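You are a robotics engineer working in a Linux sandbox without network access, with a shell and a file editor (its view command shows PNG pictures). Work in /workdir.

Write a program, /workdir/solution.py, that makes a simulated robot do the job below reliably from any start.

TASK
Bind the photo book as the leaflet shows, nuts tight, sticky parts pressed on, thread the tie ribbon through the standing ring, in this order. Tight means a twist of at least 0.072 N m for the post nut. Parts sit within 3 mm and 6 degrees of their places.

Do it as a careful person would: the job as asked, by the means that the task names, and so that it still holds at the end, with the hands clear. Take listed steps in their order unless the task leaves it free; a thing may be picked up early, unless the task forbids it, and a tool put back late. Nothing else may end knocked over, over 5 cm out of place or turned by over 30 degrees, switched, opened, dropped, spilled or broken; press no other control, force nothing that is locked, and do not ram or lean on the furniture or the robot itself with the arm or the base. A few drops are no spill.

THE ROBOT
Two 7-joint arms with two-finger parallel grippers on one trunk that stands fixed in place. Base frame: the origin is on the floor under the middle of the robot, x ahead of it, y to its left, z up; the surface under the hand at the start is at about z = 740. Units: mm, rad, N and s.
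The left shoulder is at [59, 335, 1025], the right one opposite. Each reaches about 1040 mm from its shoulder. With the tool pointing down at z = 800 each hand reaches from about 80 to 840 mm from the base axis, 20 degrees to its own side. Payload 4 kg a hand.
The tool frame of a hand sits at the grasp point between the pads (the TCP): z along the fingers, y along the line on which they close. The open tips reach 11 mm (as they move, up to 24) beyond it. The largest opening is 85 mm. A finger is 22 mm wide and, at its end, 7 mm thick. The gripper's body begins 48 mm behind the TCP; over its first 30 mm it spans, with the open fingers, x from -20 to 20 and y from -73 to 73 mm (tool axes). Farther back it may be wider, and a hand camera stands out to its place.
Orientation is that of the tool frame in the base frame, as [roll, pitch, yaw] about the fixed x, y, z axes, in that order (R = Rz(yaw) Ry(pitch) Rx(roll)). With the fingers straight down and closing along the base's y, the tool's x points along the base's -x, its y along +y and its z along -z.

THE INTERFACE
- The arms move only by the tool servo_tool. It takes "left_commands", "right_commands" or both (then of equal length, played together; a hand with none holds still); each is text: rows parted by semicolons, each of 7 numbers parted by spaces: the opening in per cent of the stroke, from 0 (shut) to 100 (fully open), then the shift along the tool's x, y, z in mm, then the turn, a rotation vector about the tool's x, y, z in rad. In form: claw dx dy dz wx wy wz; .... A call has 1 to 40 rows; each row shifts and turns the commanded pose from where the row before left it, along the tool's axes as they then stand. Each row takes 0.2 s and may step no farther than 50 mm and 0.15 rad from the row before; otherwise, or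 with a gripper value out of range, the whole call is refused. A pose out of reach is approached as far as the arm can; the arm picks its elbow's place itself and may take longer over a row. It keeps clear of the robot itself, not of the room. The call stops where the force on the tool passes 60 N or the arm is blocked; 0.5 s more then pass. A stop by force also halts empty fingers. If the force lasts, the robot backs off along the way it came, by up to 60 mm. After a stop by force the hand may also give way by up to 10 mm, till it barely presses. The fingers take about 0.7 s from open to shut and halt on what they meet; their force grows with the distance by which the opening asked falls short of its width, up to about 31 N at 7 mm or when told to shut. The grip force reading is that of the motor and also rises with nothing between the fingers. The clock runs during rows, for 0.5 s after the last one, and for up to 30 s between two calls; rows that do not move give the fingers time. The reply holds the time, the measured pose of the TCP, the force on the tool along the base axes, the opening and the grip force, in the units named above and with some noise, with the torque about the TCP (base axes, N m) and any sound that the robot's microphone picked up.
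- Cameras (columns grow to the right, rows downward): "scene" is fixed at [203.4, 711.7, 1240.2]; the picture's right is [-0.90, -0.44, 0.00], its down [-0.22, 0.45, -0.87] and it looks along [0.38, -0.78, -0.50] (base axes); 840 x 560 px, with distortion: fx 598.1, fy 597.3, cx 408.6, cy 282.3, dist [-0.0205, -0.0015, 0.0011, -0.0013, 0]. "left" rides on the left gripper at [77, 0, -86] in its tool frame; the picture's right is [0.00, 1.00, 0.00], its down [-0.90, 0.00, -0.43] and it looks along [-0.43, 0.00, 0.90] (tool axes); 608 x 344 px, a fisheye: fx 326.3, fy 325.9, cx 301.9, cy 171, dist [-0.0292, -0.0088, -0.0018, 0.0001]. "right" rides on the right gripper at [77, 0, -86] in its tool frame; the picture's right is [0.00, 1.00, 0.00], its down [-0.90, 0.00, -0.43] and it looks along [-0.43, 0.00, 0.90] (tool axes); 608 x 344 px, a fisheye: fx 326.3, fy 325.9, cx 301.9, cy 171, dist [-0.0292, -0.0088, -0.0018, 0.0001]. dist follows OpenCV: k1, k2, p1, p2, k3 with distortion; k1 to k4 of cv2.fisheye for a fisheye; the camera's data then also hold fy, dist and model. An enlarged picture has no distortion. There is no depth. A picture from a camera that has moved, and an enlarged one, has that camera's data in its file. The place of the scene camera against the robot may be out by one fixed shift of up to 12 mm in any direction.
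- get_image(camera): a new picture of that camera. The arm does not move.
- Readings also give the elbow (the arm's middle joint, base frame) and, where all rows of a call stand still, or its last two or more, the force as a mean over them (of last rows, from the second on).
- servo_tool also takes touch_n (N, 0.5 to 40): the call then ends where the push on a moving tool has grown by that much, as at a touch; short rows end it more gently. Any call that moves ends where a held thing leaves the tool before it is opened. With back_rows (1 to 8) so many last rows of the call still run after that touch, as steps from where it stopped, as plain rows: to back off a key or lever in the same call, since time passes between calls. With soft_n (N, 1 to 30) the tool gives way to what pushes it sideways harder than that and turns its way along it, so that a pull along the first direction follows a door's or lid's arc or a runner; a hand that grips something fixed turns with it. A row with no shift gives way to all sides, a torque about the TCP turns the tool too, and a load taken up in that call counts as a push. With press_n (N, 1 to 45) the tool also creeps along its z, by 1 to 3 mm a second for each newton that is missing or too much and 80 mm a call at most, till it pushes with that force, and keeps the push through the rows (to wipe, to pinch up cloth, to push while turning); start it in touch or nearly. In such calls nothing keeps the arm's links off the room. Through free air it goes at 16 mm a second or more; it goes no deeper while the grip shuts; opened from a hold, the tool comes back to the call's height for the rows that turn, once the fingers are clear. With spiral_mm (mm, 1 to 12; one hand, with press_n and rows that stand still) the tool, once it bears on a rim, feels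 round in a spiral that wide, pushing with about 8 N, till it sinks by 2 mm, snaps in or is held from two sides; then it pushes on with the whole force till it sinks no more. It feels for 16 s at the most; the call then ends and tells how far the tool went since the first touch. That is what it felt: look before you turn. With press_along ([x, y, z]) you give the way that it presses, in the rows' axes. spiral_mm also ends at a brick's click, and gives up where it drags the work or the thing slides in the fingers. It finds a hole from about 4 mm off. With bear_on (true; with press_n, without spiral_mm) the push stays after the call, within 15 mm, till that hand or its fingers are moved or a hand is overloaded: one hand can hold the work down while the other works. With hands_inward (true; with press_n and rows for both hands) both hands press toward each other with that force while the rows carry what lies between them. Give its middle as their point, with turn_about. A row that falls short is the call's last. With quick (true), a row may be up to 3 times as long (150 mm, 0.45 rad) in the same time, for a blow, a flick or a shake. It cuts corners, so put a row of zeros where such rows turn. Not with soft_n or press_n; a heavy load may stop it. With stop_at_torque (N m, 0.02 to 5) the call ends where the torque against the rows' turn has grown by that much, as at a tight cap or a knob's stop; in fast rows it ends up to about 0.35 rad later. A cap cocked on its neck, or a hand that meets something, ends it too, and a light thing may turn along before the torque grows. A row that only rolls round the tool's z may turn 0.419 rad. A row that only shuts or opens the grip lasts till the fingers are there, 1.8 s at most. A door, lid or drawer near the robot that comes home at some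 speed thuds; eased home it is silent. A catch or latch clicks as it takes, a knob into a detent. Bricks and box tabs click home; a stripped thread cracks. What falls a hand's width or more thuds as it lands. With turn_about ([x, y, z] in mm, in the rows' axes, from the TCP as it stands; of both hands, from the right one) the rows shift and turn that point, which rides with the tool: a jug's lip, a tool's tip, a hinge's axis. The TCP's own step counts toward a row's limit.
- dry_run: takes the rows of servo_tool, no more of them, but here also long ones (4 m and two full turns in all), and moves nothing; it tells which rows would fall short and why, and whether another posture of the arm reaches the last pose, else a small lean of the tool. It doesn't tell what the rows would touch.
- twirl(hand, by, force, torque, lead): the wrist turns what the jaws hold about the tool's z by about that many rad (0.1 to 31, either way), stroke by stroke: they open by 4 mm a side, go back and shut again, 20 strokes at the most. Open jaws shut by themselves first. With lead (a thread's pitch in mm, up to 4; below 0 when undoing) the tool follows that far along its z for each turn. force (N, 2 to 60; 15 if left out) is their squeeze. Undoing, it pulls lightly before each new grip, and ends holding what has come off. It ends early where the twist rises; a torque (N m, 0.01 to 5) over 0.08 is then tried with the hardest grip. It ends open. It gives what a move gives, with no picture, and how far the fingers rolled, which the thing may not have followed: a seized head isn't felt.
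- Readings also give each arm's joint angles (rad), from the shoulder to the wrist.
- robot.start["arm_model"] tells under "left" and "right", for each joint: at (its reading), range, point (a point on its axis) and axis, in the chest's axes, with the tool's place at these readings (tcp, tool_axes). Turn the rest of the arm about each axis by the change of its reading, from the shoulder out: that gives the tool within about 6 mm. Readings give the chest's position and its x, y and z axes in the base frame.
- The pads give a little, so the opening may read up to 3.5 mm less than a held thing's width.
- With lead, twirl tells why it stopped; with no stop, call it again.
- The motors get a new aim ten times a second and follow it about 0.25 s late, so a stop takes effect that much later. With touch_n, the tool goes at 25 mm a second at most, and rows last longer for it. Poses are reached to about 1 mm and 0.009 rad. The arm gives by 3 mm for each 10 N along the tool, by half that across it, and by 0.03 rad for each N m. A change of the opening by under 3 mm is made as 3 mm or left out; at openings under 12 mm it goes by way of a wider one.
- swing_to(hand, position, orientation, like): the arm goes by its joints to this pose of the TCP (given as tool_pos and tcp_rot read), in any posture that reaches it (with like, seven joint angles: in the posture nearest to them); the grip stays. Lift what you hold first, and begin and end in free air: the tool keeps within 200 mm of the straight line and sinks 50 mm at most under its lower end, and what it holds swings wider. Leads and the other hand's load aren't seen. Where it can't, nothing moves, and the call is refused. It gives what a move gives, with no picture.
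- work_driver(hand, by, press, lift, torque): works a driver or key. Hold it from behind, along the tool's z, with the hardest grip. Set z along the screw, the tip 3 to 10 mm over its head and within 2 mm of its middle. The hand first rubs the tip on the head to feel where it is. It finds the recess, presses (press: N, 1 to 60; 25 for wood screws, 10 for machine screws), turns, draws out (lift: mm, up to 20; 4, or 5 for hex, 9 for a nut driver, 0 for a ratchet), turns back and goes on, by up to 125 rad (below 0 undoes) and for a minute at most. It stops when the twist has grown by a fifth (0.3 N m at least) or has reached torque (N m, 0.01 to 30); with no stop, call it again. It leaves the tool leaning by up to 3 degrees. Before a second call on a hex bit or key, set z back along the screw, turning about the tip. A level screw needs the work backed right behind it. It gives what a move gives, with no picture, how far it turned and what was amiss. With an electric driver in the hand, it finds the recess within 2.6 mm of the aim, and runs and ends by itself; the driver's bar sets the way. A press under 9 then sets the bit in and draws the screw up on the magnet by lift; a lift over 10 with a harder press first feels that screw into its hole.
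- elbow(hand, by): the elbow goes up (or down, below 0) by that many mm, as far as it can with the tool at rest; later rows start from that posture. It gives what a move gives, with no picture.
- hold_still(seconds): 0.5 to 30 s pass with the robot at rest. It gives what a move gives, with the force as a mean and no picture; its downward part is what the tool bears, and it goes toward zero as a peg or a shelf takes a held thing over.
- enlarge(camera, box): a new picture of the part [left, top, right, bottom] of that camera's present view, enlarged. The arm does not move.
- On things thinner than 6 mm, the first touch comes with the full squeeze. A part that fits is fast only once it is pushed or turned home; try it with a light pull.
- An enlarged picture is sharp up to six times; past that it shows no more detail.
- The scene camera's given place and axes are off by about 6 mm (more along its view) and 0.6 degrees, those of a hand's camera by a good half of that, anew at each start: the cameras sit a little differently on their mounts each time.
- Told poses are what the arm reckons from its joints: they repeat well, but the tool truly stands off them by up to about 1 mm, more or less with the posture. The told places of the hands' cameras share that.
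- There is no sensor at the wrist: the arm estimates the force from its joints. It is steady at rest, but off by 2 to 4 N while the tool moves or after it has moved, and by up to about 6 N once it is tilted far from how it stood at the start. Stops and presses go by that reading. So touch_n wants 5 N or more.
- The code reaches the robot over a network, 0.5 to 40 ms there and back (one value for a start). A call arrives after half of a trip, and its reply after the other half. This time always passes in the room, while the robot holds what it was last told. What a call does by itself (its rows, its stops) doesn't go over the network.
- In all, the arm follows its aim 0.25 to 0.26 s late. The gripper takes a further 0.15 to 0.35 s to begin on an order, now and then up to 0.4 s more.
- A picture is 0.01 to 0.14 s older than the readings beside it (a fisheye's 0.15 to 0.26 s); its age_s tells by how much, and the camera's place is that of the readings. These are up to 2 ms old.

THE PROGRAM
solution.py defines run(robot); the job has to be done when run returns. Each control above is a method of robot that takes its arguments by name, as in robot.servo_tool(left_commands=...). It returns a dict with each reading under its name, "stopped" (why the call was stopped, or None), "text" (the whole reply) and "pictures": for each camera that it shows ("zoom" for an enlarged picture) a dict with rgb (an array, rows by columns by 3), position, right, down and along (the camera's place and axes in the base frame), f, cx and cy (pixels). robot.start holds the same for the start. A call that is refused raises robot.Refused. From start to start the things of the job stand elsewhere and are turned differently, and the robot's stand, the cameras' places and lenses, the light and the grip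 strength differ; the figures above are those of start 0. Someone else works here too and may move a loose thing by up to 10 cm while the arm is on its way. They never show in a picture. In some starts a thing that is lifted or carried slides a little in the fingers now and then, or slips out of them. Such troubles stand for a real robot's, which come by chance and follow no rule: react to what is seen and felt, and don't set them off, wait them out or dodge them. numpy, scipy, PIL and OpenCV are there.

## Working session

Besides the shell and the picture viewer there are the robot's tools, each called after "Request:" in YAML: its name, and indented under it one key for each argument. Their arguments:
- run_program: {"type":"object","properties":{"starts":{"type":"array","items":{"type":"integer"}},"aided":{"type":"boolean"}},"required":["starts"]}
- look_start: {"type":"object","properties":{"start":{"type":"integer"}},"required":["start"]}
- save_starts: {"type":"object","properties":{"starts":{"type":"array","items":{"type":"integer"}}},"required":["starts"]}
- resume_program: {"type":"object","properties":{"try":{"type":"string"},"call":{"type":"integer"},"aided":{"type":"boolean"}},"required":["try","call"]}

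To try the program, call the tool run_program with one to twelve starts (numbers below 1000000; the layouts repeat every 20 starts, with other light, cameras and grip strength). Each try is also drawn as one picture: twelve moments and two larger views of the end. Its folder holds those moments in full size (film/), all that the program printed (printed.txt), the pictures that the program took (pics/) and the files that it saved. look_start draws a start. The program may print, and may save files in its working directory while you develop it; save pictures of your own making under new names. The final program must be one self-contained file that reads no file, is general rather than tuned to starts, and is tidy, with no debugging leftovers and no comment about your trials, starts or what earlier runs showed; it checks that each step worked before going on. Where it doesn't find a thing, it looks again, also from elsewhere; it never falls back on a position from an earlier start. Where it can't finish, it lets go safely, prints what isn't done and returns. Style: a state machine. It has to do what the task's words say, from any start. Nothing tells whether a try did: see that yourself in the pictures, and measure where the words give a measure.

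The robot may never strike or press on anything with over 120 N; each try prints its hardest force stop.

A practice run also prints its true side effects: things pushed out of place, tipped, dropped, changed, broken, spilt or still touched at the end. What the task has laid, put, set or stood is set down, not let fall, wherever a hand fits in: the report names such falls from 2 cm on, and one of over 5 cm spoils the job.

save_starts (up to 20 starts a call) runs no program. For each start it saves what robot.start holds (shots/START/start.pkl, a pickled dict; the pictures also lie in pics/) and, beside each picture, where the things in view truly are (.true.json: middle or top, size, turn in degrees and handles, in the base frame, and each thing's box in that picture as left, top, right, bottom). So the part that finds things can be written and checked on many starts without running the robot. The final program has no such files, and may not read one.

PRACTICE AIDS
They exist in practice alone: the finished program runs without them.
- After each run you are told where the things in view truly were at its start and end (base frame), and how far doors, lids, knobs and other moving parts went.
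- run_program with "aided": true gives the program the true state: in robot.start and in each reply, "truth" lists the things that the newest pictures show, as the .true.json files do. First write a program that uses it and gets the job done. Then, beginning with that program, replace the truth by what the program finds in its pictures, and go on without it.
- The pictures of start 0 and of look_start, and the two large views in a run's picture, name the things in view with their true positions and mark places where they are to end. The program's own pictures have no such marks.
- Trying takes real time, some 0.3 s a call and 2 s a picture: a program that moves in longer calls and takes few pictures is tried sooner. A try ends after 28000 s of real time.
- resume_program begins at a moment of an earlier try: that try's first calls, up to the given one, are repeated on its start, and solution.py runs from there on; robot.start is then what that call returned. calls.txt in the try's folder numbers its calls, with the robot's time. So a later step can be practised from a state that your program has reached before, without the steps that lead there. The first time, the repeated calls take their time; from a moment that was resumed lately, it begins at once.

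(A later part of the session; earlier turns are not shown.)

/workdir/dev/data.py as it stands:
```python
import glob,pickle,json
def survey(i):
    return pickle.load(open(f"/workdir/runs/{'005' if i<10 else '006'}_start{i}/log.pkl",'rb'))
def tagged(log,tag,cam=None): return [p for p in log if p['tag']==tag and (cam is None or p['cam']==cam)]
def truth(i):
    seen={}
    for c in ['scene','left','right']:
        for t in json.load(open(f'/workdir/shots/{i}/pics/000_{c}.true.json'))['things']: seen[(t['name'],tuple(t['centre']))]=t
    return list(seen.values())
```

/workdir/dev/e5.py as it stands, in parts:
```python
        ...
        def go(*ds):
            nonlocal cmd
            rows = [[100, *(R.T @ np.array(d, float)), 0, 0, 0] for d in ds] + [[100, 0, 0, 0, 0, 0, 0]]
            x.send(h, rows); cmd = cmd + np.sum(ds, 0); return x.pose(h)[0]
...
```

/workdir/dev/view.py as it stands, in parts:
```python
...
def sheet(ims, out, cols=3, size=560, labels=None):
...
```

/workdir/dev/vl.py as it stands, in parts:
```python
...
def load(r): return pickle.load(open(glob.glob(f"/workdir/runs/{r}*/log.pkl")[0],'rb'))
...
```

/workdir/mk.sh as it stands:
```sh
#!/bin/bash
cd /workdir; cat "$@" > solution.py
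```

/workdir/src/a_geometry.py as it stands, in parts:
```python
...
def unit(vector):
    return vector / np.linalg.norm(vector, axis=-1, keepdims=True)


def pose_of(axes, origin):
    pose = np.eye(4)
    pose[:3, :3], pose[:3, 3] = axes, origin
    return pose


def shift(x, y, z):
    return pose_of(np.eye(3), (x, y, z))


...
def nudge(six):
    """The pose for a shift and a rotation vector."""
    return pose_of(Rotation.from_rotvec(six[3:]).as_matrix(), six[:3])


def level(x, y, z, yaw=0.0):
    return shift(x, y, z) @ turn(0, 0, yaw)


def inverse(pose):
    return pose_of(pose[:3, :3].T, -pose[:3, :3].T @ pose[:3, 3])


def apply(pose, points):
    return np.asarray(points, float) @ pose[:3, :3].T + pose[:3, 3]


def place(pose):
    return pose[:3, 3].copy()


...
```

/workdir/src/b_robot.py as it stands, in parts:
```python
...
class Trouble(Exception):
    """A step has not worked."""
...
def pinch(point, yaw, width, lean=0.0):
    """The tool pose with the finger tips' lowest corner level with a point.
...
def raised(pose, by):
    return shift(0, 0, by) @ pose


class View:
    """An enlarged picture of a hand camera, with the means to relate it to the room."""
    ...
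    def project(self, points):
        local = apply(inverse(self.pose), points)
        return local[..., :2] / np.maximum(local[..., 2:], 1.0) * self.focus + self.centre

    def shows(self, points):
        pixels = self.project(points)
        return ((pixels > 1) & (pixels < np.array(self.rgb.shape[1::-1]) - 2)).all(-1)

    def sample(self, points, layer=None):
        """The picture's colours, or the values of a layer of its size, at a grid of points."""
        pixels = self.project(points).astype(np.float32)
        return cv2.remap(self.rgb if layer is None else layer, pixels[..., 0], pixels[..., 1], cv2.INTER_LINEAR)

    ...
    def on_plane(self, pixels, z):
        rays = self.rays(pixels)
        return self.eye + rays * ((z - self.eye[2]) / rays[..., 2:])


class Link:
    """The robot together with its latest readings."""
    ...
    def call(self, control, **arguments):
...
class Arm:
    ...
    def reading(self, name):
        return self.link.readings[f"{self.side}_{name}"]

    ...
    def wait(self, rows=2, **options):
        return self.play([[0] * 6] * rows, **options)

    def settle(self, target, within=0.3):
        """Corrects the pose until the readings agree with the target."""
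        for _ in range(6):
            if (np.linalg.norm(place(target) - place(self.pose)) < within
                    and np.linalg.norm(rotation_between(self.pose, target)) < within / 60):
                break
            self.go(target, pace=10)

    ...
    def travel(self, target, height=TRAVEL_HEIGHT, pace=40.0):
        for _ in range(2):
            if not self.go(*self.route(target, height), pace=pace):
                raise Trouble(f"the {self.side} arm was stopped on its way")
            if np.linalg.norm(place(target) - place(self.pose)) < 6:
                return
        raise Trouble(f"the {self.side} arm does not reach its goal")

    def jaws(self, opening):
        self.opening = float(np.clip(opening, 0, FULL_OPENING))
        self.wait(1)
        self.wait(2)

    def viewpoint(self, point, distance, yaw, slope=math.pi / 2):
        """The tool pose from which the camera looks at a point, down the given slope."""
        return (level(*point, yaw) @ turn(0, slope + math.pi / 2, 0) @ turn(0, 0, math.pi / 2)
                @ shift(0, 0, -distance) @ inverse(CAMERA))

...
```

```bash
cd /workdir; cat > src/c_measure.py <<'E'
# ---------------------------------------------------------------- measuring in pictures

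HOLE_RADIUS = 3.1
HOLE_SPACING = 38.0
RACK_TOP = 757.0


def around(count):
    """Evenly spread level directions."""
    angles = np.linspace(0, 2 * math.pi, count, endpoint=False)
    return np.stack([np.cos(angles), np.sin(angles), np.zeros(count)], 1)


def grid_on(plane, half, step):
    """A square grid of points in the x-y plane of a pose."""
    ticks = np.arange(-half, half + step / 2, step)
    return apply(plane, np.stack(np.meshgrid(ticks, ticks, [0.0], indexing="ij"), -1)[:, :, 0])


def peaks(strength, offsets):
    """For each row, where between the offsets it is largest, and its value there."""
    rows, best = np.arange(len(strength)), np.clip(strength.argmax(1), 1, len(offsets) - 2)
    before, top, after = (strength[rows, best + k] for k in (-1, 0, 1))
    between = np.clip(0.5 * (after - before) / np.maximum(2 * top - before - after, 1e-6), -1, 1)
    return offsets[best] + between * (offsets[1] - offsets[0]), top


def robust_solve(matrix, wanted, scale, prior=1e-3):
    """Least squares that gives little weight to rows that miss by much more than the scale."""
    weights = np.ones(len(wanted))
    for widening in (4, 2, 1, 1, 1):
        weighted = matrix.T * weights
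        solution = np.linalg.solve(weighted @ matrix + np.eye(matrix.shape[1]) * prior, weighted @ wanted)
        misses = wanted - matrix @ solution
        weights = 1 / (1 + (misses / (scale * widening)) ** 2) ** 2
    return solution, misses


def fit_hole(view, plane):
    """The middle of the hole that lies near the origin of a plane, or None."""
    spokes, radii = around(40), np.arange(1.4, 5.2, 0.08)
    for _ in range(3):
        colours = view.sample(apply(plane, radii[None, :, None] * spokes[:, None]))
        face = np.median(colours[:, -8:].reshape(-1, 3), 0)
        unlike = np.minimum(np.linalg.norm(colours - face, axis=2), 0.45 * np.linalg.norm(face))
        rim, _ = peaks(-ndimage.gaussian_filter1d(unlike, 2, axis=1, order=1, mode="nearest"), radii)
        (x, y, radius), misses = robust_solve(np.c_[spokes[:, :2], np.ones(len(spokes))], rim, 0.15)
        plane = plane @ shift(x, y, 0)
    round_enough = abs(radius - HOLE_RADIUS) < 0.5 and np.mean(abs(misses) < 0.2) > 0.7
    return place(plane) if round_enough else None


def find_holes(view, plane, half):
    """The middles of the binding holes in a square of a plane."""
    step = 0.7
    points = grid_on(plane, half, step)
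    picture = np.log(cv2.GaussianBlur(view.sample(points), (0, 0), 0.8) + 15)

    def circle(radius, count):
        return [np.roll(picture, np.round(spoke[:2] * radius / step).astype(int), (0, 1)) for spoke in around(count)]

    def distance(a, b):
        return cv2.transform(cv2.absdiff(a, b), np.ones((1, 3)))

    rim = circle(4.9, 10)
    face = sum(rim) / len(rim)
    score = (np.min([distance(inner, face) for inner in circle(1.9, 6)], 0)
             - np.max([distance(outer, face) for outer in rim], 0))
    spots = (score > 0.25) & (score == cv2.dilate(score, np.ones((9, 9), np.uint8)))
    holes = [fit_hole(view, pose_of(plane[:3, :3], point)) for point in points[spots]]
    return [hole for hole in holes if hole is not None]


def hole_pairs(holes, within=1.2):
    return [(a, b) for a, b in itertools.combinations(range(len(holes)), 2)
            if abs(np.linalg.norm(holes[a] - holes[b]) - HOLE_SPACING) < within]


def calibrate(arm, views, middle):
    """Finds how a camera really sits on its hand, from the same holes seen from several sides."""
    holes, sightings = [], []
    for index, view in enumerate(views):
        for hole in find_holes(view, level(*middle[:2], RACK_TOP), 170):
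            same = [k for k, known in enumerate(holes) if gap(hole, known) < 15]
            if not same:
                holes.append(hole)
            sightings.append((index, same[0] if same else len(holes) - 1, *view.project(hole)))
    sightings = np.array(sightings).reshape(-1, 4)
    counts = np.bincount(sightings[:, 1].astype(int), minlength=len(holes))
    sightings = sightings[counts[sightings[:, 1].astype(int)] >= 3]
    if len(sightings) < 16:
        raise Trouble(f"the {arm.side} camera sees too few holes to measure itself by")
    in_view, of_hole = sightings[:, :2].astype(int).T
    pairs = np.array([pair for pair in hole_pairs(holes, 2.5) if counts[list(pair)].min() >= 3], int).reshape(-1, 2)
    expected = np.array([4, 4, 6, 0.008, 0.008, 0.008, 0.004, 0.7])

    def misses(unknowns):
        mount = unknowns * expected
        arm.mount, arm.zoom = nudge(mount[:6]), 1 + mount[6]
        points = np.concatenate([view.on_plane(sightings[in_view == k, 2:], RACK_TOP + mount[7])[:, :2]
                                 for k, view in enumerate(views)])
        means = np.stack([np.bincount(of_hole, points[:, k], len(holes)) for k in (0, 1)], 1) / counts[:, None]
        spacings = np.linalg.norm(means[pairs[:, 0]] - means[pairs[:, 1]], axis=1)
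        return np.r_[(points - means[of_hole]).ravel() / 0.15, (spacings - HOLE_SPACING) / 0.03, unknowns]

    solution = optimize.least_squares(misses, np.zeros(8), loss="soft_l1", diff_step=None).x
    if np.median(abs(misses(solution))) > 2:
        arm.mount, arm.zoom = np.eye(4), 1.0
        raise Trouble(f"the pictures of the {arm.side} camera do not agree")
    return solution * expected, np.sqrt(np.mean(misses(solution)[:2 * len(sightings)] ** 2)) * 0.15, len(sightings), len(pairs)


def polygon(corners, z, step=2.0, closed=True):
    """Points along an anticlockwise outline, each with its outward direction."""
    corners = np.c_[np.array(corners, float), np.full(len(corners), z)]
    edges = []
    for start, end in list(zip(corners, np.roll(corners, -1, 0)))[:None if closed else -1]:
        count = max(1, round(np.linalg.norm(end - start) / step))
        points = start + np.outer((np.arange(count) + 0.5) / count, end - start)
        edges.append(np.c_[points, np.tile(np.cross(unit(end - start), UP), (count, 1))])
    return np.concatenate(edges)


def rectangle(length, width, z, step=2.0):
    return polygon(np.array([(1, 1), (-1, 1), (-1, -1), (1, -1)]) * (length / 2, width / 2), z, step)


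def circle_edge(x, y, z, radius, count=24):
    return np.c_[(x, y, z) + abs(radius) * around(count), np.sign(radius) * around(count)]


LEVEL, LEVEL_AND_HEIGHT, ANY_WAY = [0, 1, 5], [0, 1, 2, 5], [0, 1, 2, 3, 4, 5]


def edge_sightings(view, edges, pose, reach, thickness):
    """Searches across a part's top edges. Each find gives a plane through the camera that holds the edge."""
    points, outward = apply(pose, edges[:, :3]), edges[:, 3:] @ pose[:3, :3].T
    sight = view.eye - points
    side_seen = thickness * (sight * outward).sum(1) / np.maximum(sight @ pose[:3, 2], 1)
    usable = view.shows(points + reach * outward) & view.shows(points - reach * outward) & (side_seen < 0.4)
    if not usable.any():
        return np.zeros((0, 8))
    points, outward = points[usable], outward[usable]
    along, offsets = np.cross(pose[:3, 2], outward), np.linspace(-reach, reach, 41)
    lines = points[:, None] + offsets[None, :, None] * outward[:, None]
    colours = sum(view.sample(lines + k * along[:, None]) for k in (-0.5, 0, 0.5)) / 3
    blur = max(1.0, np.linalg.norm(sight, axis=1).mean() / view.focus / (offsets[1] - offsets[0]))
    slopes = ndimage.gaussian_filter1d(colours, blur, axis=1, order=1, mode="nearest") * blur
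    strength = np.linalg.norm(slopes - 0.5 * slopes.mean(2, keepdims=True), axis=2)
    found, contrast = peaks(strength * np.exp(-0.5 * (offsets / reach) ** 2), offsets)
    normals = unit(np.cross(points + found[:, None] * outward - view.eye, along))
    local = normals @ pose[:3, :3]
    misses = ((view.eye - points) * normals).sum(1)
    return np.c_[local, np.cross(edges[usable, :3], local), misses, contrast]


def fit_edges(views, edges, pose, freedom=LEVEL, reaches=(4, 2, 1), thickness=0.0):
    """Moves a pose until the edges lie on those in the pictures. Also tells the share that then does."""
    for reach in reaches:
        rows = np.concatenate([edge_sightings(view, edges, pose, reach, thickness) for view in views])
        clear = rows[rows[:, 7] > 1.2]
        if len(clear) < 8:
            return pose, 0.0
        step = np.zeros(6)
        step[freedom], misses = robust_solve(clear[:, freedom], clear[:, 6], 0.15 + reach / 6, 0.05)
        pose = pose @ nudge(step)
    return pose, np.sum(abs(misses) < 0.4) / len(rows)


E
cat > dev/lib.py <<'E'
import sys,os,pickle,glob,time; sys.path.insert(0,'/workdir/dev')
for f in sorted(glob.glob('/workdir/src/*.py')): exec(compile(open(f).read(),f,'exec'))
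from data import *; from view import sheet
np.set_printoptions(precision=2,suppress=True,linewidth=200)
def draw(view,items,scale=1):
    im=np.ascontiguousarray(np.clip(view.rgb,0,255).astype(np.uint8))
    if scale!=1: im=cv2.resize(im,None,fx=scale,fy=scale,interpolation=cv2.INTER_CUBIC)
    for pts,col in items:
        for u in view.project(np.array(pts).reshape(-1,3)):
            if np.all(np.abs(u)<5000): cv2.circle(im,tuple(int(round(x*8)) for x in (u+0.5)*scale-0.5),8,col,-1,cv2.LINE_AA,3)
    return im
E
cat > tmp/t.py <<'E'
exec(open('/workdir/dev/lib.py').read())
out={}
for i in range(20):
    L=survey(i); T={t['name']:t for t in truth(i)}
    for h,c in (('left',np.array(T['blue photo page']['centre'])+[0,65,0]),('right',np.array(T['heart sticker']['centre'])+[83,0,0])):
        a=Arm(None,h); vs=[View(p,a) for p in tagged(L,'cal',h)]
        t=time.time(); x,rms,n,npair=calibrate(a,vs,c); out[i,h]=(a.mount,a.zoom)
        print(i,h,x[:3],x[3:7]*1000,'dz %.2f rms %.2f n %d %d t %.1f'%(x[7],rms,n,npair,time.time()-t))
pickle.dump(out,open('/workdir/tmp/mounts.pkl','wb'))
E
python3 tmp/t.py
```

```text
0 left [ 1.47 -1.99  5.35] [ 4.02 -0.07 -2.62  3.57] dz -0.20 rms 0.14 n 70 6 t 1.0
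0 right [-2.02  2.52  1.85] [1.67 0.44 4.78 3.12] dz -0.07 rms 0.26 n 69 5 t 0.8
1 left [-1.25  1.09 -6.69] [-9.89 -4.55  3.7   2.29] dz -0.71 rms 0.19 n 68 6 t 0.9
1 right [ 1.89  1.93 -1.33] [-4.78  0.25 10.18  0.33] dz 0.43 rms 0.07 n 69 5 t 0.8
2 left [ 1.16 -0.55 -1.07] [-0.57  1.38 -4.09  2.7 ] dz -1.43 rms 0.11 n 69 6 t 0.8
2 right [3.4  3.8  3.59] [-4.18  2.11  2.25 -3.03] dz 0.04 rms 0.14 n 62 5 t 0.6
3 left [-2.08  0.84 -3.5 ] [  0.26  -2.12 -14.31  -0.23] dz -1.20 rms 0.17 n 68 6 t 0.8
3 right [-3.25  1.18 10.25] [-10.01  -6.06  -1.48   2.45] dz -1.04 rms 0.35 n 53 5 t 0.7
4 left [0.74 3.25 1.03] [  2.82  -4.7  -15.02   2.15] dz -1.44 rms 0.17 n 68 6 t 0.7
4 right [ 0.54 -3.75  1.35] [ 2.97 -2.33  6.12  0.74] dz 0.10 rms 0.10 n 71 5 t 0.6
5 left [ 1.89 -0.26 -5.63] [-0.35 -1.72 -4.87 -2.67] dz -0.91 rms 0.14 n 68 6 t 0.8
5 right [-4.25 -2.3   6.38] [ 0.3   1.47 -9.69 -1.06] dz -0.24 rms 0.17 n 65 5 t 0.6
6 left [-0.61 -2.93 -2.04] [-4.03  0.91 -4.2  -0.49] dz -0.52 rms 0.16 n 67 6 t 0.7
6 right [-0.7   0.58 -1.52] [ 6.18 -0.68 -0.01  2.61] dz 0.65 rms 0.08 n 63 5 t 0.6
7 left [ 1.89 -0.94 -3.29] [ 2.53  9.31  3.12 -1.38] dz -1.25 rms 0.10 n 66 6 t 0.7
7 right [-1.68 -2.62  1.36] [-1.52  0.38 -3.82 -0.02] dz -0.13 rms 0.13 n 66 5 t 0.6
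8 left [-1.4   3.37 -2.11] [ 7.28  5.01 -5.58  0.58] dz -1.26 rms 0.14 n 68 6 t 0.8
8 right [0.63 0.07 0.2 ] [ 8.4  -3.43 -0.97  2.71] dz 1.02 rms 0.11 n 58 5 t 0.7
9 left [-1.18 -0.64  5.27] [ 2.8   1.04 -6.08  1.15] dz -1.29 rms 0.14 n 69 6 t 0.7
9 right [-0.63  0.94  5.08] [ 3.2   9.92  0.58 -0.1 ] dz -0.28 rms 0.42 n 69 5 t 0.6
10 left [3.55 2.49 3.28] [-3.59 -4.21 -2.29 -2.65] dz -1.07 rms 0.12 n 67 6 t 0.6
10 right [-3.26 -0.04 -0.32] [ 3.86  8.9  -9.4  -0.64] dz 1.12 rms 0.15 n 65 5 t 0.5
11 left [-3.06  3.51 -0.43] [-0.2  -8.47 11.59 -3.21] dz -0.80 rms 0.16 n 69 6 t 0.5
11 right [ 0.6  -0.13 -3.39] [6.23 3.88 2.61 3.7 ] dz 0.37 rms 0.37 n 60 4 t 0.5
12 left [ 0.21 -1.53 -0.12] [ 1.11  3.22  3.23 -2.33] dz -0.44 rms 0.14 n 68 6 t 0.5
12 right [-2.77 -1.6  -7.19] [-7.    1.04  2.9  -5.29] dz 0.10 rms 0.11 n 64 5 t 0.6
13 left [-4.17 -0.82  5.78] [ 2.98 -1.31  2.18  1.49] dz -1.27 rms 0.17 n 66 6 t 0.8
13 right [-2.47 -3.32  3.29] [-6.4  -0.89  1.5  -7.97] dz -1.69 rms 0.25 n 63 5 t 0.6
14 left [ 0.36  0.56 -2.14] [  5.38   2.67 -11.71  -0.52] dz -1.68 rms 0.14 n 66 6 t 0.8
14 right [-2.5   0.03 -6.78] [-7.65  7.81 -8.11  0.93] dz 0.17 rms 0.13 n 70 6 t 0.6
15 left [-1.8  -2.75 -6.35] [ 0.98  2.2  -2.95  1.8 ] dz -1.39 rms 0.13 n 66 6 t 0.5
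15 right [-0.23  4.35 -3.17] [  2.98   2.66 -13.43   0.04] dz -0.18 rms 0.07 n 59 4 t 0.5
16 left [ 1.86 -3.75 -6.72] [-1.47  0.39 -6.54  2.49] dz -1.10 rms 0.15 n 68 6 t 0.5
16 right [-1.39  3.53 -6.62] [-0.57 -3.18  1.65  0.07] dz 0.93 rms 0.08 n 68 5 t 0.5
17 left [-0.24  0.29  1.95] [-5.73 -3.65  1.41  0.43] dz -1.19 rms 0.16 n 65 6 t 0.8
17 right [-0.54 -2.11  7.32] [-0.03  8.08 -9.24 -2.91] dz -0.51 rms 0.25 n 69 5 t 0.7
18 left [-1.98 -0.44 -4.48] [-0.   -0.34  0.23 -1.12] dz -1.32 rms 0.10 n 67 6 t 0.7
18 right [ 1.77  0.45 -2.55] [ 0.88  1.47  3.69 -4.21] dz 0.51 rms 0.07 n 63 5 t 0.7
19 left [-0.17  3.86  3.79] [ 1.1  -3.93  1.54 -3.13] dz -0.14 rms 0.16 n 67 6 t 0.5
19 right [0.38 1.93 6.21] [  0.13   5.21 -13.34   2.61] dz -0.73 rms 0.27 n 62 5 t 0.5
```

```bash
cd /workdir; cat > tmp/t.py <<'E'
exec(open('/workdir/dev/lib.py').read())
M=pickle.load(open('/workdir/tmp/mounts.pkl','rb'))
ims=[]
for i in (2,4,13,8):
    L=survey(i); T={t['name']:t for t in truth(i)}
    for h,c in (('left',np.array(T['blue photo page']['centre'])+[0,65,0]),('right',np.array(T['heart sticker']['centre'])+[83,0,0])):
        a=Arm(None,h); a.mount,a.zoom=M[i,h]; v=View(tagged(L,'cal',h)[2],a)
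        H=find_holes(v,level(*c[:2],757),170)
        for p in H[:(8 if h=='left' else 2)]:
            u=v.project(p); k=10
            im=cv2.getRectSubPix(v.rgb,(30,30),tuple(u)); im=cv2.resize(im,None,fx=5,fy=5,interpolation=cv2.INTER_CUBIC).clip(0,255).astype(np.uint8)
            for q in (v.project(p+3.1*around(16))-u+15)*5-0.5: cv2.circle(im,(int(round(q[0])),int(round(q[1]))),1,(0,255,0),-1)
            ims.append(im)
sheet(ims,'/workdir/tmp/a.png',10,150)
E
python3 tmp/t.py
```

```text
(no output)
```

View /workdir/tmp/a.png

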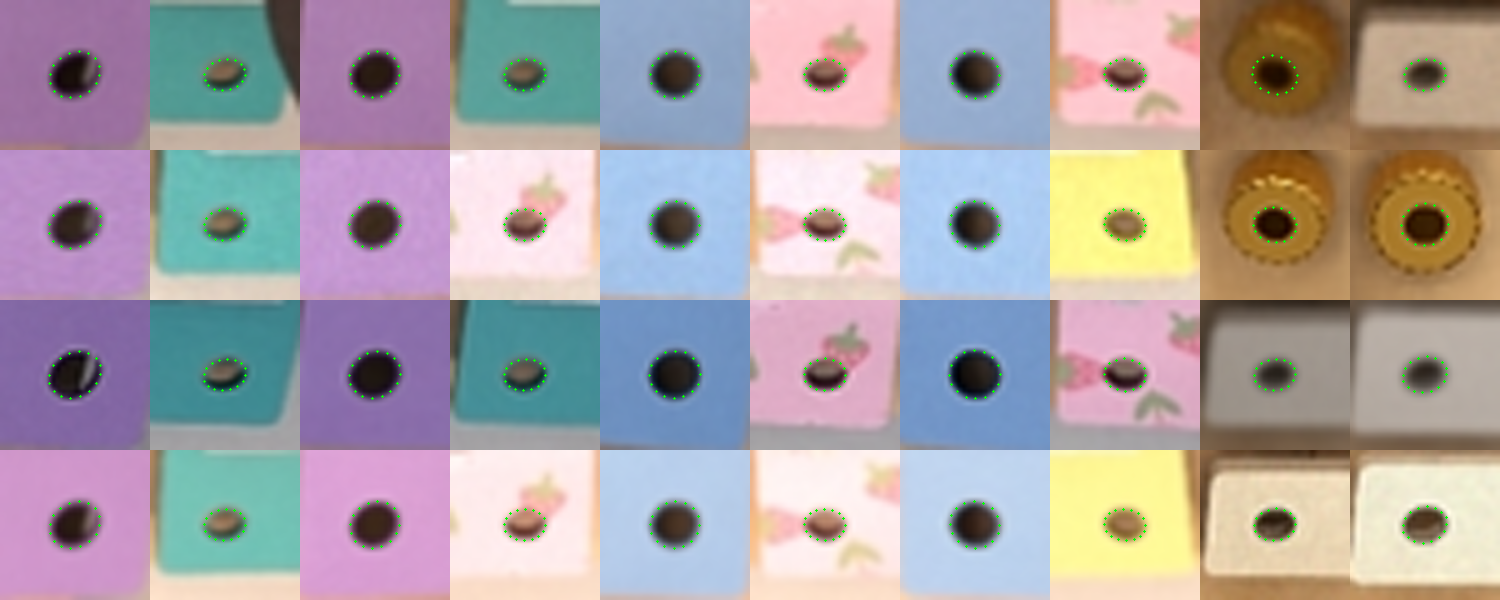

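```bash
cd /workdir; python3 - <<'E'
s=open('src/c_measure.py').read()
s=s.replace('''        for hole in find_holes(view, level(*middle[:2], RACK_TOP), 170):
            same''','''        found = find_holes(view, level(*middle[:2], RACK_TOP), 170)
        for hole in (found[k] for k in set(itertools.chain(*hole_pairs(found, 2.5)))):
            same''')
open('src/c_measure.py','w').write(s)
E
cat >> dev/lib.py <<'E'
def ortho(v,plane,half,step,grid=10):
    im=v.sample(grid_on(plane,half,step)); im=np.ascontiguousarray(im.transpose(1,0,2)[::-1].clip(0,255).astype(np.uint8))
    if grid:
        for k in np.arange(-(half//grid)*grid,half,grid):
            for l in np.arange(-(half//grid)*grid,half,grid):
                cv2.drawMarker(im,(int(round((k+half)/step)),im.shape[0]-1-int(round((l+half)/step))),(0,0,255) if k or l else (0,255,0),cv2.MARKER_CROSS,7)
    return im
def arms(i):
    M=pickle.load(open('/workdir/tmp/mounts.pkl','rb')); out={}
    for h in ('left','right'):
        a=Arm(None,h); a.mount,a.zoom=M[i,h]; out[h]=a
    return out
def views(i,tag,h):
    a=arms(i)[h]; return [View(p,a) for p in tagged(survey(i),tag,h)]
E
cat > tmp/t.py <<'E'
exec(open('/workdir/dev/lib.py').read())
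out={}
for i in range(20):
    L=survey(i); T={t['name']:t for t in truth(i)}
    for h,c in (('left',np.array(T['blue photo page']['centre'])+[0,65,0]),('right',np.array(T['heart sticker']['centre'])+[83,0,0])):
        a=Arm(None,h); vs=[View(p,a) for p in tagged(L,'cal',h)]
        t=time.time(); x,rms,n,npair=calibrate(a,vs,c); out[i,h]=(a.mount,a.zoom)
        if h=='right': print(i,'dz %.2f rms %.2f n %d %d'%(x[7],rms,n,npair),end=' | ')
pickle.dump(out,open('/workdir/tmp/mounts.pkl','wb'))
i=2; T={t['name']:t for t in truth(i)}; Q=views(i,'quad','right'); ims=[]
for n,z,half,g in (('heart sticker',758,20,5),('green cover tag',755.5,40,10),('white cover tag',755.5,40,10),('back cover',757,60,10)):
    c=np.array(T[n]['centre']); v=min(Q,key=lambda v:np.linalg.norm(v.project(c)-304))
    ims.append(ortho(v,level(*c[:2],z,math.radians(T[n]['yaw'])),half,half/300,g))
sheet(ims,'/workdir/tmp/a.png',2,601)
E
python3 tmp/t.py
```

```text
0 dz 0.08 rms 0.08 n 56 5 | 1 dz 0.37 rms 0.05 n 56 5 | 2 dz -0.00 rms 0.13 n 54 5 | 3 dz -0.87 rms 0.08 n 49 5 | 4 dz 0.11 rms 0.10 n 58 5 | 5 dz -0.32 rms 0.17 n 60 5 | 6 dz 0.73 rms 0.06 n 54 5 | 7 dz -0.16 rms 0.12 n 60 5 | 8 dz 1.07 rms 0.11 n 56 5 | 9 dz 0.01 rms 0.09 n 56 5 | 10 dz 1.15 rms 0.15 n 58 5 | 11 dz 0.53 rms 0.09 n 52 5 | 12 dz 0.14 rms 0.11 n 56 5 | 13 dz -1.57 rms 0.25 n 60 5 | 14 dz 0.10 rms 0.12 n 62 6 | 15 dz -0.28 rms 0.06 n 46 4 | 16 dz 0.94 rms 0.07 n 56 5 | 17 dz -0.50 rms 0.06 n 60 5 | 18 dz 0.49 rms 0.07 n 54 5 | 19 dz -0.58 rms 0.06 n 56 5 | 
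```

View /workdir/tmp/a.png

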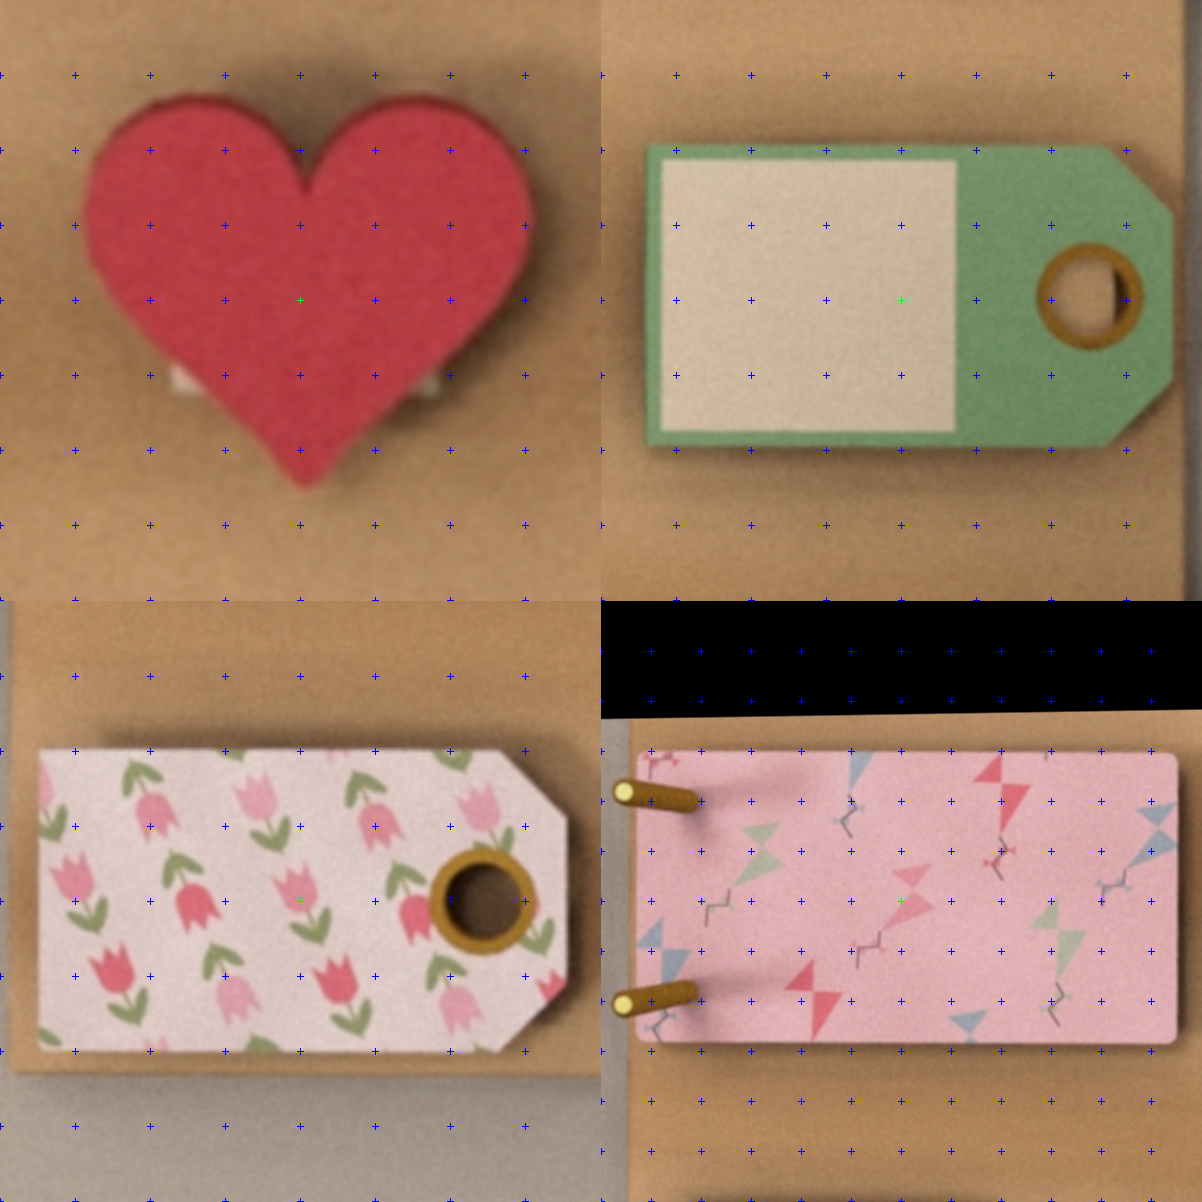

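```bash
cd /workdir; python3 - <<'E'
s=open('src/c_measure.py').read()
a=s.index('def polygon(')
s=s[:a]+'''def polygon(corners, z, depth, step=2.0):
    """Points along an anticlockwise top edge: place, outward direction and depth of the side below."""
    corners = np.c_[np.array(corners, float), np.full(len(corners), z)]
    edges = []
    for start, end in zip(corners, np.roll(corners, -1, 0)):
        count = max(1, round(np.linalg.norm(end - start) / step))
        points = start + np.outer((np.arange(count) + 0.5) / count, end - start)
        edges.append(np.c_[points, np.tile([*np.cross(unit(end - start), UP), depth], (count, 1))])
    return np.concatenate(edges)


def rectangle(length, width, z, depth, step=2.0, middle=(0, 0)):
    corners = np.array([(1, 1), (-1, 1), (-1, -1), (1, -1)]) * (length / 2, width / 2) + middle
    return polygon(corners, z, depth, step)


def circle_edge(x, y, z, radius, count=24):
    return np.c_[(x, y, z) + radius * around(count), around(count), np.zeros(count)]


LEVEL, LEVEL_AND_HEIGHT, ANY_WAY = [0, 1, 5], [0, 1, 2, 5], [0, 1, 2, 3, 4, 5]


def edge_sightings(view, edges, pose, reach):
    """Searches across a part's top edges. Each find gives a plane through the camera that holds the edge."""
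    points, outward = apply(pose, edges[:, :3]), edges[:, 3:6] @ pose[:3, :3].T
    sight = view.eye - points
    side_seen = edges[:, 6] * (sight * outward).sum(1) / np.maximum(sight @ pose[:3, 2], 1)
    usable = view.shows(points + reach * outward) & view.shows(points - reach * outward) & (side_seen < 0.4)
    if not usable.any():
        return np.zeros((0, 8))
    points, outward = points[usable], outward[usable]
    along, offsets = np.cross(pose[:3, 2], outward), np.linspace(-reach, reach, 41)
    lines = points[:, None] + offsets[None, :, None] * outward[:, None]
    colours = sum(view.sample(lines + k * along[:, None]) for k in (-0.3, 0, 0.3)) / 3
    blur = max(1.0, np.linalg.norm(sight, axis=1).mean() / view.focus / (offsets[1] - offsets[0]))
    slopes = ndimage.gaussian_filter1d(colours, blur, axis=1, order=1, mode="nearest") * blur
    strength = np.linalg.norm(slopes - 0.5 * slopes.mean(2, keepdims=True), axis=2)
    found, contrast = peaks(strength * np.exp(-0.5 * (offsets / reach) ** 2), offsets)
    normals = unit(np.cross(points + found[:, None] * outward - view.eye, along))
    local = normals @ pose[:3, :3]
    misses = ((view.eye - points) * normals).sum(1)
    return np.c_[local, np.cross(edges[usable, :3], local), misses, contrast]


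def fit_edges(views, edges, pose, freedom=LEVEL, reaches=(4, 2, 1)):
    """Moves a pose until the edges lie on those in the pictures. Also tells the share that then does."""
    stiffness = np.array([0.05, 0.05, 0.05, 50, 50, 50])[freedom]
    for reach in reaches:
        rows = np.concatenate([edge_sightings(view, edges, pose, reach) for view in views])
        clear = rows[rows[:, 7] > 1.2]
        if len(clear) < 8:
            return pose, 0.0
        step = np.zeros(6)
        step[freedom], misses = robust_solve(clear[:, freedom], clear[:, 6], 0.1 + reach / 6, stiffness)
        pose = pose @ nudge(step)
    return pose, np.sum(abs(misses) < 0.4) / len(rows)


'''
open('src/c_measure.py','w').write(s)
E
cat > src/d_parts.py <<'E'
# ---------------------------------------------------------------- the parts

# A part's origin is the middle of its underside. Its x runs along the book from the posts to the
# tags. The jig's origin is that of the back cover lying in it.

POSTS = np.array([(-44, 19, 0), (-44, -19, 0)], float)
POST_TOP = 38.0
SHEET = 3.0
RACK = 754.0
JIG_HEIGHT = 790.0
JIG_FLOOR = -38.0
JIG_EDGES = rectangle(190, 210, JIG_FLOOR, 12, 4, (0, -40))


def holes_at(x):
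    return np.concatenate([circle_edge(x, y, SHEET, HOLE_RADIUS) for y in (19, -19)])


def heart_corners():
    lobe = [(7.5 + 7.5 * math.cos(a), 5.5 + 7.5 * math.sin(a)) for a in np.radians(np.arange(-45, 166, 15))]
    return [(0, -13)] + lobe + [(-x, y) for x, y in reversed(lobe)]


TAG_CORNERS = [(35, 11), (26, 20), (-35, 20), (-35, -20), (26, -20), (35, -11)]
TAG_EDGES = np.r_[polygon(TAG_CORNERS, 1.5, 1.5), circle_edge(24, 0, 1.8, 7)]
COVER_EDGES = rectangle(108, 58, SHEET, SHEET)
PAGE_EDGES = np.r_[COVER_EDGES, holes_at(-44)]
SPACER_EDGES = np.r_[rectangle(20, 58, SHEET, SHEET), holes_at(0)]
HEART_EDGES = polygon(heart_corners(), 4, 4, 1)
RING_EDGES = rectangle(22, 22, 3, 3, 1)


E
cat > dev/h.py <<'E'
import sys, pickle, time
np.set_printoptions(precision=2, suppress=True, linewidth=200)
LOG = []
_look = Arm.look
def look(self, point, radius, tag=""):
    v = _look(self, point, radius)
    LOG.append(dict(rgb=v.rgb.astype(np.uint8), f=v.told_focus, cx=v.centre[0], cy=v.centre[1], position=v.told[:3, 3], right=v.told[:3, 0], down=v.told[:3, 1], along=v.told[:3, 2],
                    cam=self.side, tag=tag or sys._getframe(1).f_code.co_name, mount=self.mount, zoom=self.zoom, width=self.width, point=np.array(point), marks=[]))
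    v.log = LOG[-1]
    return v
Arm.look = look
_fit = fit_edges
def fit_edges(views, edges, pose, *a, **k):
    p, s = _fit(views, edges, pose, *a, **k)
    for v in views:
        if hasattr(v, "log"): v.log["marks"].append(v.project(apply(p, edges[:, :3])))
    return p, s
def show(p): return "%s rpy %s" % (place(p), np.degrees(Rotation.from_matrix(p[:3, :3]).as_euler("xyz")))
def state(a, what=""):
    r = a.link.readings
    print(what, a.side, "t", r["time_s"], place(a.pose), "F", a.reading("force"), "w", a.width, "g", a.reading("gripper_force"), r["stopped"], *[l for l in r["text"].split("\n") if "sound" in l or "heard" in l])
def dev(f):
    def run(robot):
        sys.stdout = open("out.txt", "w")
        try: f(robot)
        except Exception:
            import traceback; traceback.print_exc(file=sys.stdout)
        finally:
            pickle.dump(LOG, open("log.pkl", "wb")); sys.stdout.flush()
    return run
E
cat > dev/x1.py <<'E'
def survey(arm, C):
    vs = []
    for yaw, el, d in ((0, 65, 330), (45, 80, 260), (90, 65, 260), (90, 90, 330), (135, 70, 260), (180, 80, 260)):
        arm.travel(arm.viewpoint(C, d, arm.sign * math.radians(yaw), math.radians(el)), 0); arm.wait()
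        vs.append(arm.look(C, 170))
    print(calibrate(arm, vs, C)); print(repr(arm.mount.round(5).tolist()), arm.zoom)
def over(arm, P, r, yaw, d=170):
    arm.travel(arm.viewpoint(P, d, yaw, math.radians(88)), 860); arm.wait()
    return arm.look(P, r)
def take(arm, pose, at, width, flip, below=2.5, lean=0.0, squeeze=None):
    grip = pinch(np.array(at) - (0, 0, below), math.pi if flip else 0, width, lean)
    arm.opening = width + 14
    arm.travel(raised(pose @ grip, 25), 860); arm.go(pose @ grip, pace=10); arm.settle(pose @ grip, 0.4); state(arm, "at grip")
    arm.jaws(0 if squeeze is None else width - squeeze); state(arm, "closed")
    hold = inverse(arm.pose) @ pose
    arm.go(raised(arm.pose, 30), pace=10); arm.wait(); state(arm, "lifted")
    return hold
def inhand(arm, hold, edges, at, r):
    v = arm.look(apply(arm.pose @ hold, at), r)
    p, s = fit_edges([v], edges, arm.pose @ hold, ANY_WAY, (4, 2, 1, 1))
    print("  in hand: share %.2f" % s, show(inverse(arm.pose @ hold) @ p))
    return inverse(arm.pose) @ p
@dev
def run(robot):
    link = Link(robot); L, R = Arm(link, "left"), Arm(link, "right")
    T = {t["name"]: t for t in robot.start["truth"]}
    tp = lambda n: level(*T[n]["centre"][:2], RACK, math.radians(T[n]["yaw"]))
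    for a in (R, L): link.call("swing_to", hand=a.side, position=[470, a.sign * 260, 1050], orientation=[math.pi, 0, math.pi], like=[-0.5, 0.5, -1.1, 1.45, 0.45, 1.45, 2.55])
    CL = np.array(T["blue photo page"]["centre"]) + [0, 65, 0]; CR = np.array(T["heart sticker"]["centre"]) + [83, 0, 0]
    survey(L, CL); L.travel(level(400, 330, 1000, 1.57) @ FINGERS_DOWN); survey(R, CR)
    jig = level(*((CL + CR)[:2] / 2 + [83, 0]), JIG_HEIGHT, -math.pi / 2)
    v = over(R, apply(jig, (0, -40, JIG_FLOOR)), 150, -math.pi / 2, 300)
    jig, s = fit_edges([v], JIG_EDGES, jig, LEVEL, (30, 15, 6, 3, 1.5)); print("jig", show(jig), s)
    v = over(R, place(tp("green cover tag")), 50, -math.pi / 2)
    p, s = fit_edges([v], TAG_EDGES, tp("green cover tag")); print("tag", show(p), s)
    hold = take(R, p, (-20, 0, 0), 40, False, squeeze=4)
    hold = inhand(R, hold, TAG_EDGES, (0, 0, 0), 50)
    goal = jig @ shift(45, 0, -1.5) @ inverse(hold)
    R.travel(raised(goal, 25), 860); R.wait(); inhand(R, hold, TAG_EDGES, (0, 0, 0), 50)
    R.go(raised(goal, 4), pace=5); R.settle(raised(goal, 3.5)); state(R, "release"); R.jaws(46); R.go(raised(R.pose, 40), pace=10)
    v = over(R, apply(jig, (20, 0, 0)), 70, -math.pi / 2)
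    p, s = fit_edges([v], TAG_EDGES, jig @ shift(45, 0, -1.5)); print("tag in jig", show(inverse(jig) @ p), s)
    v = over(R, place(tp("back cover")), 70, -math.pi / 2)
    p, s = fit_edges([v], COVER_EDGES, tp("back cover")); print("cover", show(p), s)
    hold = take(R, p, (-44, 0, 15), 43, True, below=0)
    hold = inhand(R, hold, COVER_EDGES, (0, 0, 0), 70)
    goal = jig @ inverse(hold)
    R.travel(raised(goal, 25), 870); R.wait(); inhand(R, hold, COVER_EDGES, (0, 0, 0), 70)
    R.settle(raised(goal, 12)); R.go(raised(goal, 0.5), pace=3, touch_n=6); state(R, "down"); inhand(R, hold, COVER_EDGES, (0, 0, 0), 70)
    R.jaws(55); R.go(raised(R.pose, 50), pace=10)
    v = over(R, apply(jig, (10, 0, 0)), 75, -math.pi / 2)
    p, s = fit_edges([v], COVER_EDGES, jig); print("cover in jig", show(inverse(jig) @ p), s)
    print(repr(jig.round(5).tolist()))
E
cat > dev/vm.py <<'E'
"""vm.py RUN cols size idx|tag ... : pictures of a run's log with their fitted marks"""
import sys,glob,pickle; sys.path.insert(0,'/workdir/dev')
import numpy as np, cv2
from view import sheet
def marked(p):
    im=np.ascontiguousarray(p['rgb'])
    for m in p.get('marks',[])[-3:]:
        for u in m.reshape(-1,2):
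            if np.all(np.abs(u)<5000): cv2.circle(im,tuple(int(round(x*8)) for x in u),8,(0,255,0),-1,cv2.LINE_AA,3)
    return im
if __name__=="__main__":
    ims=[];lab=[]
    for r in sys.argv[1].split(','):
        L=pickle.load(open(glob.glob(f"/workdir/runs/{r}*/log.pkl")[0],'rb')); ids=[]
        for a in sys.argv[4:]:
            if ':' in a: ids+=list(range(len(L)))[slice(*[int(x) if x else None for x in a.split(':')])]
            elif a.lstrip('-').isdigit(): ids.append(int(a)%len(L))
            else: ids+=[i for i,p in enumerate(L) if p['tag']==a]
        for i in ids: ims.append(marked(L[i])); lab.append(f"{r} {i} {L[i]['tag']}")
    sheet(ims,'/workdir/tmp/a.png',int(sys.argv[2]),int(sys.argv[3]),lab)
E
./mk.sh src/*.py dev/h.py dev/x1.py
```

```text
(no output)
```

Request:
run_program:
  starts: [5]
  aided: true

```text
start 5: the program ran to its end; ended at 135 s after 97 calls; force stops 0; side effects: none; picture: runs/011_start5/film.png
truly, at the start (base frame, mm): green cover tag middle [552.0, -437.0, 755.0], turned -90.0 degrees; back cover middle [552.0, -282.0, 773.0], turned -90.0 degrees; blue photo page middle [540.0, 82.0, 756.0], turned -92.0 degrees; spacer strip middle [635.0, -254.0, 755.0], turned -90.0 degrees; yellow photo page middle [622.0, 213.0, 756.0], turned -89.0 degrees; spacer strip middle [635.0, -302.0, 755.0], turned -90.0 degrees; purple photo page middle [457.0, 82.0, 756.0], turned -88.0 degrees; spacer strip middle [635.0, -350.0, 755.0], turned -90.0 degrees; orange photo page middle [623.0, 83.0, 756.0], turned -91.0 degrees; spacer strip middle [635.0, -398.0, 755.0], turned -90.0 degrees; teal photo page middle [456.0, 212.0, 756.0], turned -89.0 degrees; spacer strip middle [635.0, -446.0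, 755.0], turned -90.0 degrees; front cover middle [539.0, 212.0, 755.0], turned -90.0 degrees; white cover tag middle [469.0, -265.0, 755.0], turned -90.0 degrees; heart sticker middle [470.0, -342.0, 756.0], turned -90.0 degrees; standing ring middle [471.0, -311.0, 760.0], turned 2.0 degrees
truly, at the end (base frame, mm): green cover tag middle [634.0, -138.0, 791.0], turned -88.0 degrees; back cover middle [635.0, -95.0, 810.0], turned -90.0 degrees; blue photo page middle [540.0, 82.0, 756.0], turned -92.0 degrees; spacer strip middle [635.0, -254.0, 755.0], turned -90.0 degrees; yellow photo page middle [622.0, 213.0, 756.0], turned -89.0 degrees; spacer strip middle [635.0, -302.0, 755.0], turned -90.0 degrees; purple photo page middle [457.0, 82.0, 756.0], turned -88.0 degrees; spacer strip middle [635.0, -350.0, 755.0], turned -90.0 degrees; orange photo page middle [623.0, 83.0, 756.0], turned -91.0 degrees; spacer strip middle [635.0, -398.0, 755.0], turned -90.0 degrees; teal photo page middle [456.0, 212.0, 756.0], turned -89.0 degrees; spacer strip middle [635.0, -446.0, 755.0], turned -90.0 degrees; front cover middle [539.0, 212.0, 755.0], turned -90.0 degrees; white cover tag middle [469.0, -265.0, 755.0], turned -90.0 degrees; heart sticker middle [470.0, -342.0, 756.0], turned -90.0 degrees; standing ring middle [471.0, -311.0, 760.0], turned 1.0 degrees
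```

```bash
cd /workdir; cat runs/011*/out.txt; python3 dev/vm.py 011 4 450 12:
```

```text
(array([ 1.34, -0.75, -5.82, -0.  , -0.  , -0.01, -0.  , -1.25]), np.float64(0.1359292668960329), 66, 6)
[[0.99998, 0.00573, -0.00016, 1.33659], [-0.00573, 0.99998, 0.00147, -0.74718], [0.00017, -0.00147, 1.0, -5.82291], [0.0, 0.0, 0.0, 1.0]] 0.9996979148539307
(array([-3.17, -2.22,  6.98,  0.  , -0.  , -0.  , -0.01,  0.13]), np.float64(0.1141511528935758), 60, 5)
[[0.99999, 0.00293, -0.00259, -3.16829], [-0.00293, 1.0, -0.00011, -2.2242], [0.00259, 0.00012, 1.0, 6.97924], [0.0, 0.0, 0.0, 1.0]] 0.9949244966659851
jig [634.85 -94.37 790.  ] rpy [  0.     0.   -89.67] 0.995
tag [ 552.04 -436.87  754.  ] rpy [  0.     0.   -89.67] 1.0
at grip right t 75.5 [ 551.8 -416.6  774. ] F [0.9, 0.7, 0.2] w 54.5 g 0.1 None
closed right t 78.0 [ 551.8 -416.6  774. ] F [1.0, 0.7, 0.3] w 39.9 g 20.5 None
lifted right t 80.3 [ 551.9 -416.4  803.8] F [-0.4, 0.8, -0.2] w 39.9 g 19.9 None
  in hand: share 0.67 [ 1.36  1.19 -1.05] rpy [-2.27 -0.47 -1.99]
  in hand: share 0.73 [-0.8  -0.22 -0.11] rpy [ 0.59 -1.58  0.03]
release right t 91.5 [ 632.4 -117.8  812.6] F [0.3, -0.7, 0.3] w 39.9 g 20.4 None
tag in jig [43.66 -1.13 -1.5 ] rpy [0.   0.   2.03] 1.0
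cover [ 551.95 -282.05  754.  ] rpy [  0.    0.  -89.6] 0.891566265060241
at grip right t 108.8 [ 551.7 -238.1  790.9] F [0.0, 0.7, 0.8] w 56.8 g 0.0 None
closed right t 111.5 [ 551.6 -238.1  791.4] F [1.1, 1.2, 1.2] w 42.2 g 42.8 None
lifted right t 113.8 [ 551.7 -238.1  821.3] F [0.7, 0.1, -0.6] w 42.2 g 42.2 None
  in hand: share 0.90 [-0.53  0.17  0.17] rpy [ 0.25 -0.12  0.11]
  in hand: share 0.91 [ 0.19 -0.3   0.1 ] rpy [-0.18  0.26  0.01]
down right t 124.7 [634.9 -51.4 828.3] F [0.5, 1.0, 1.0] w 42.2 g 42.8 None
  in hand: share 0.92 [-0.11 -0.3   0.36] rpy [-0.27 -0.03  0.07]
cover in jig [1.45 0.02 0.  ] rpy [0.  0.  0.2] 0.7891566265060241
[[0.00578, 0.99998, 0.0, 634.84649], [-0.99998, 0.00578, 0.0, -94.36983], [0.0, 0.0, 1.0, 790.0], [0.0, 0.0, 0.0, 1.0]]
```

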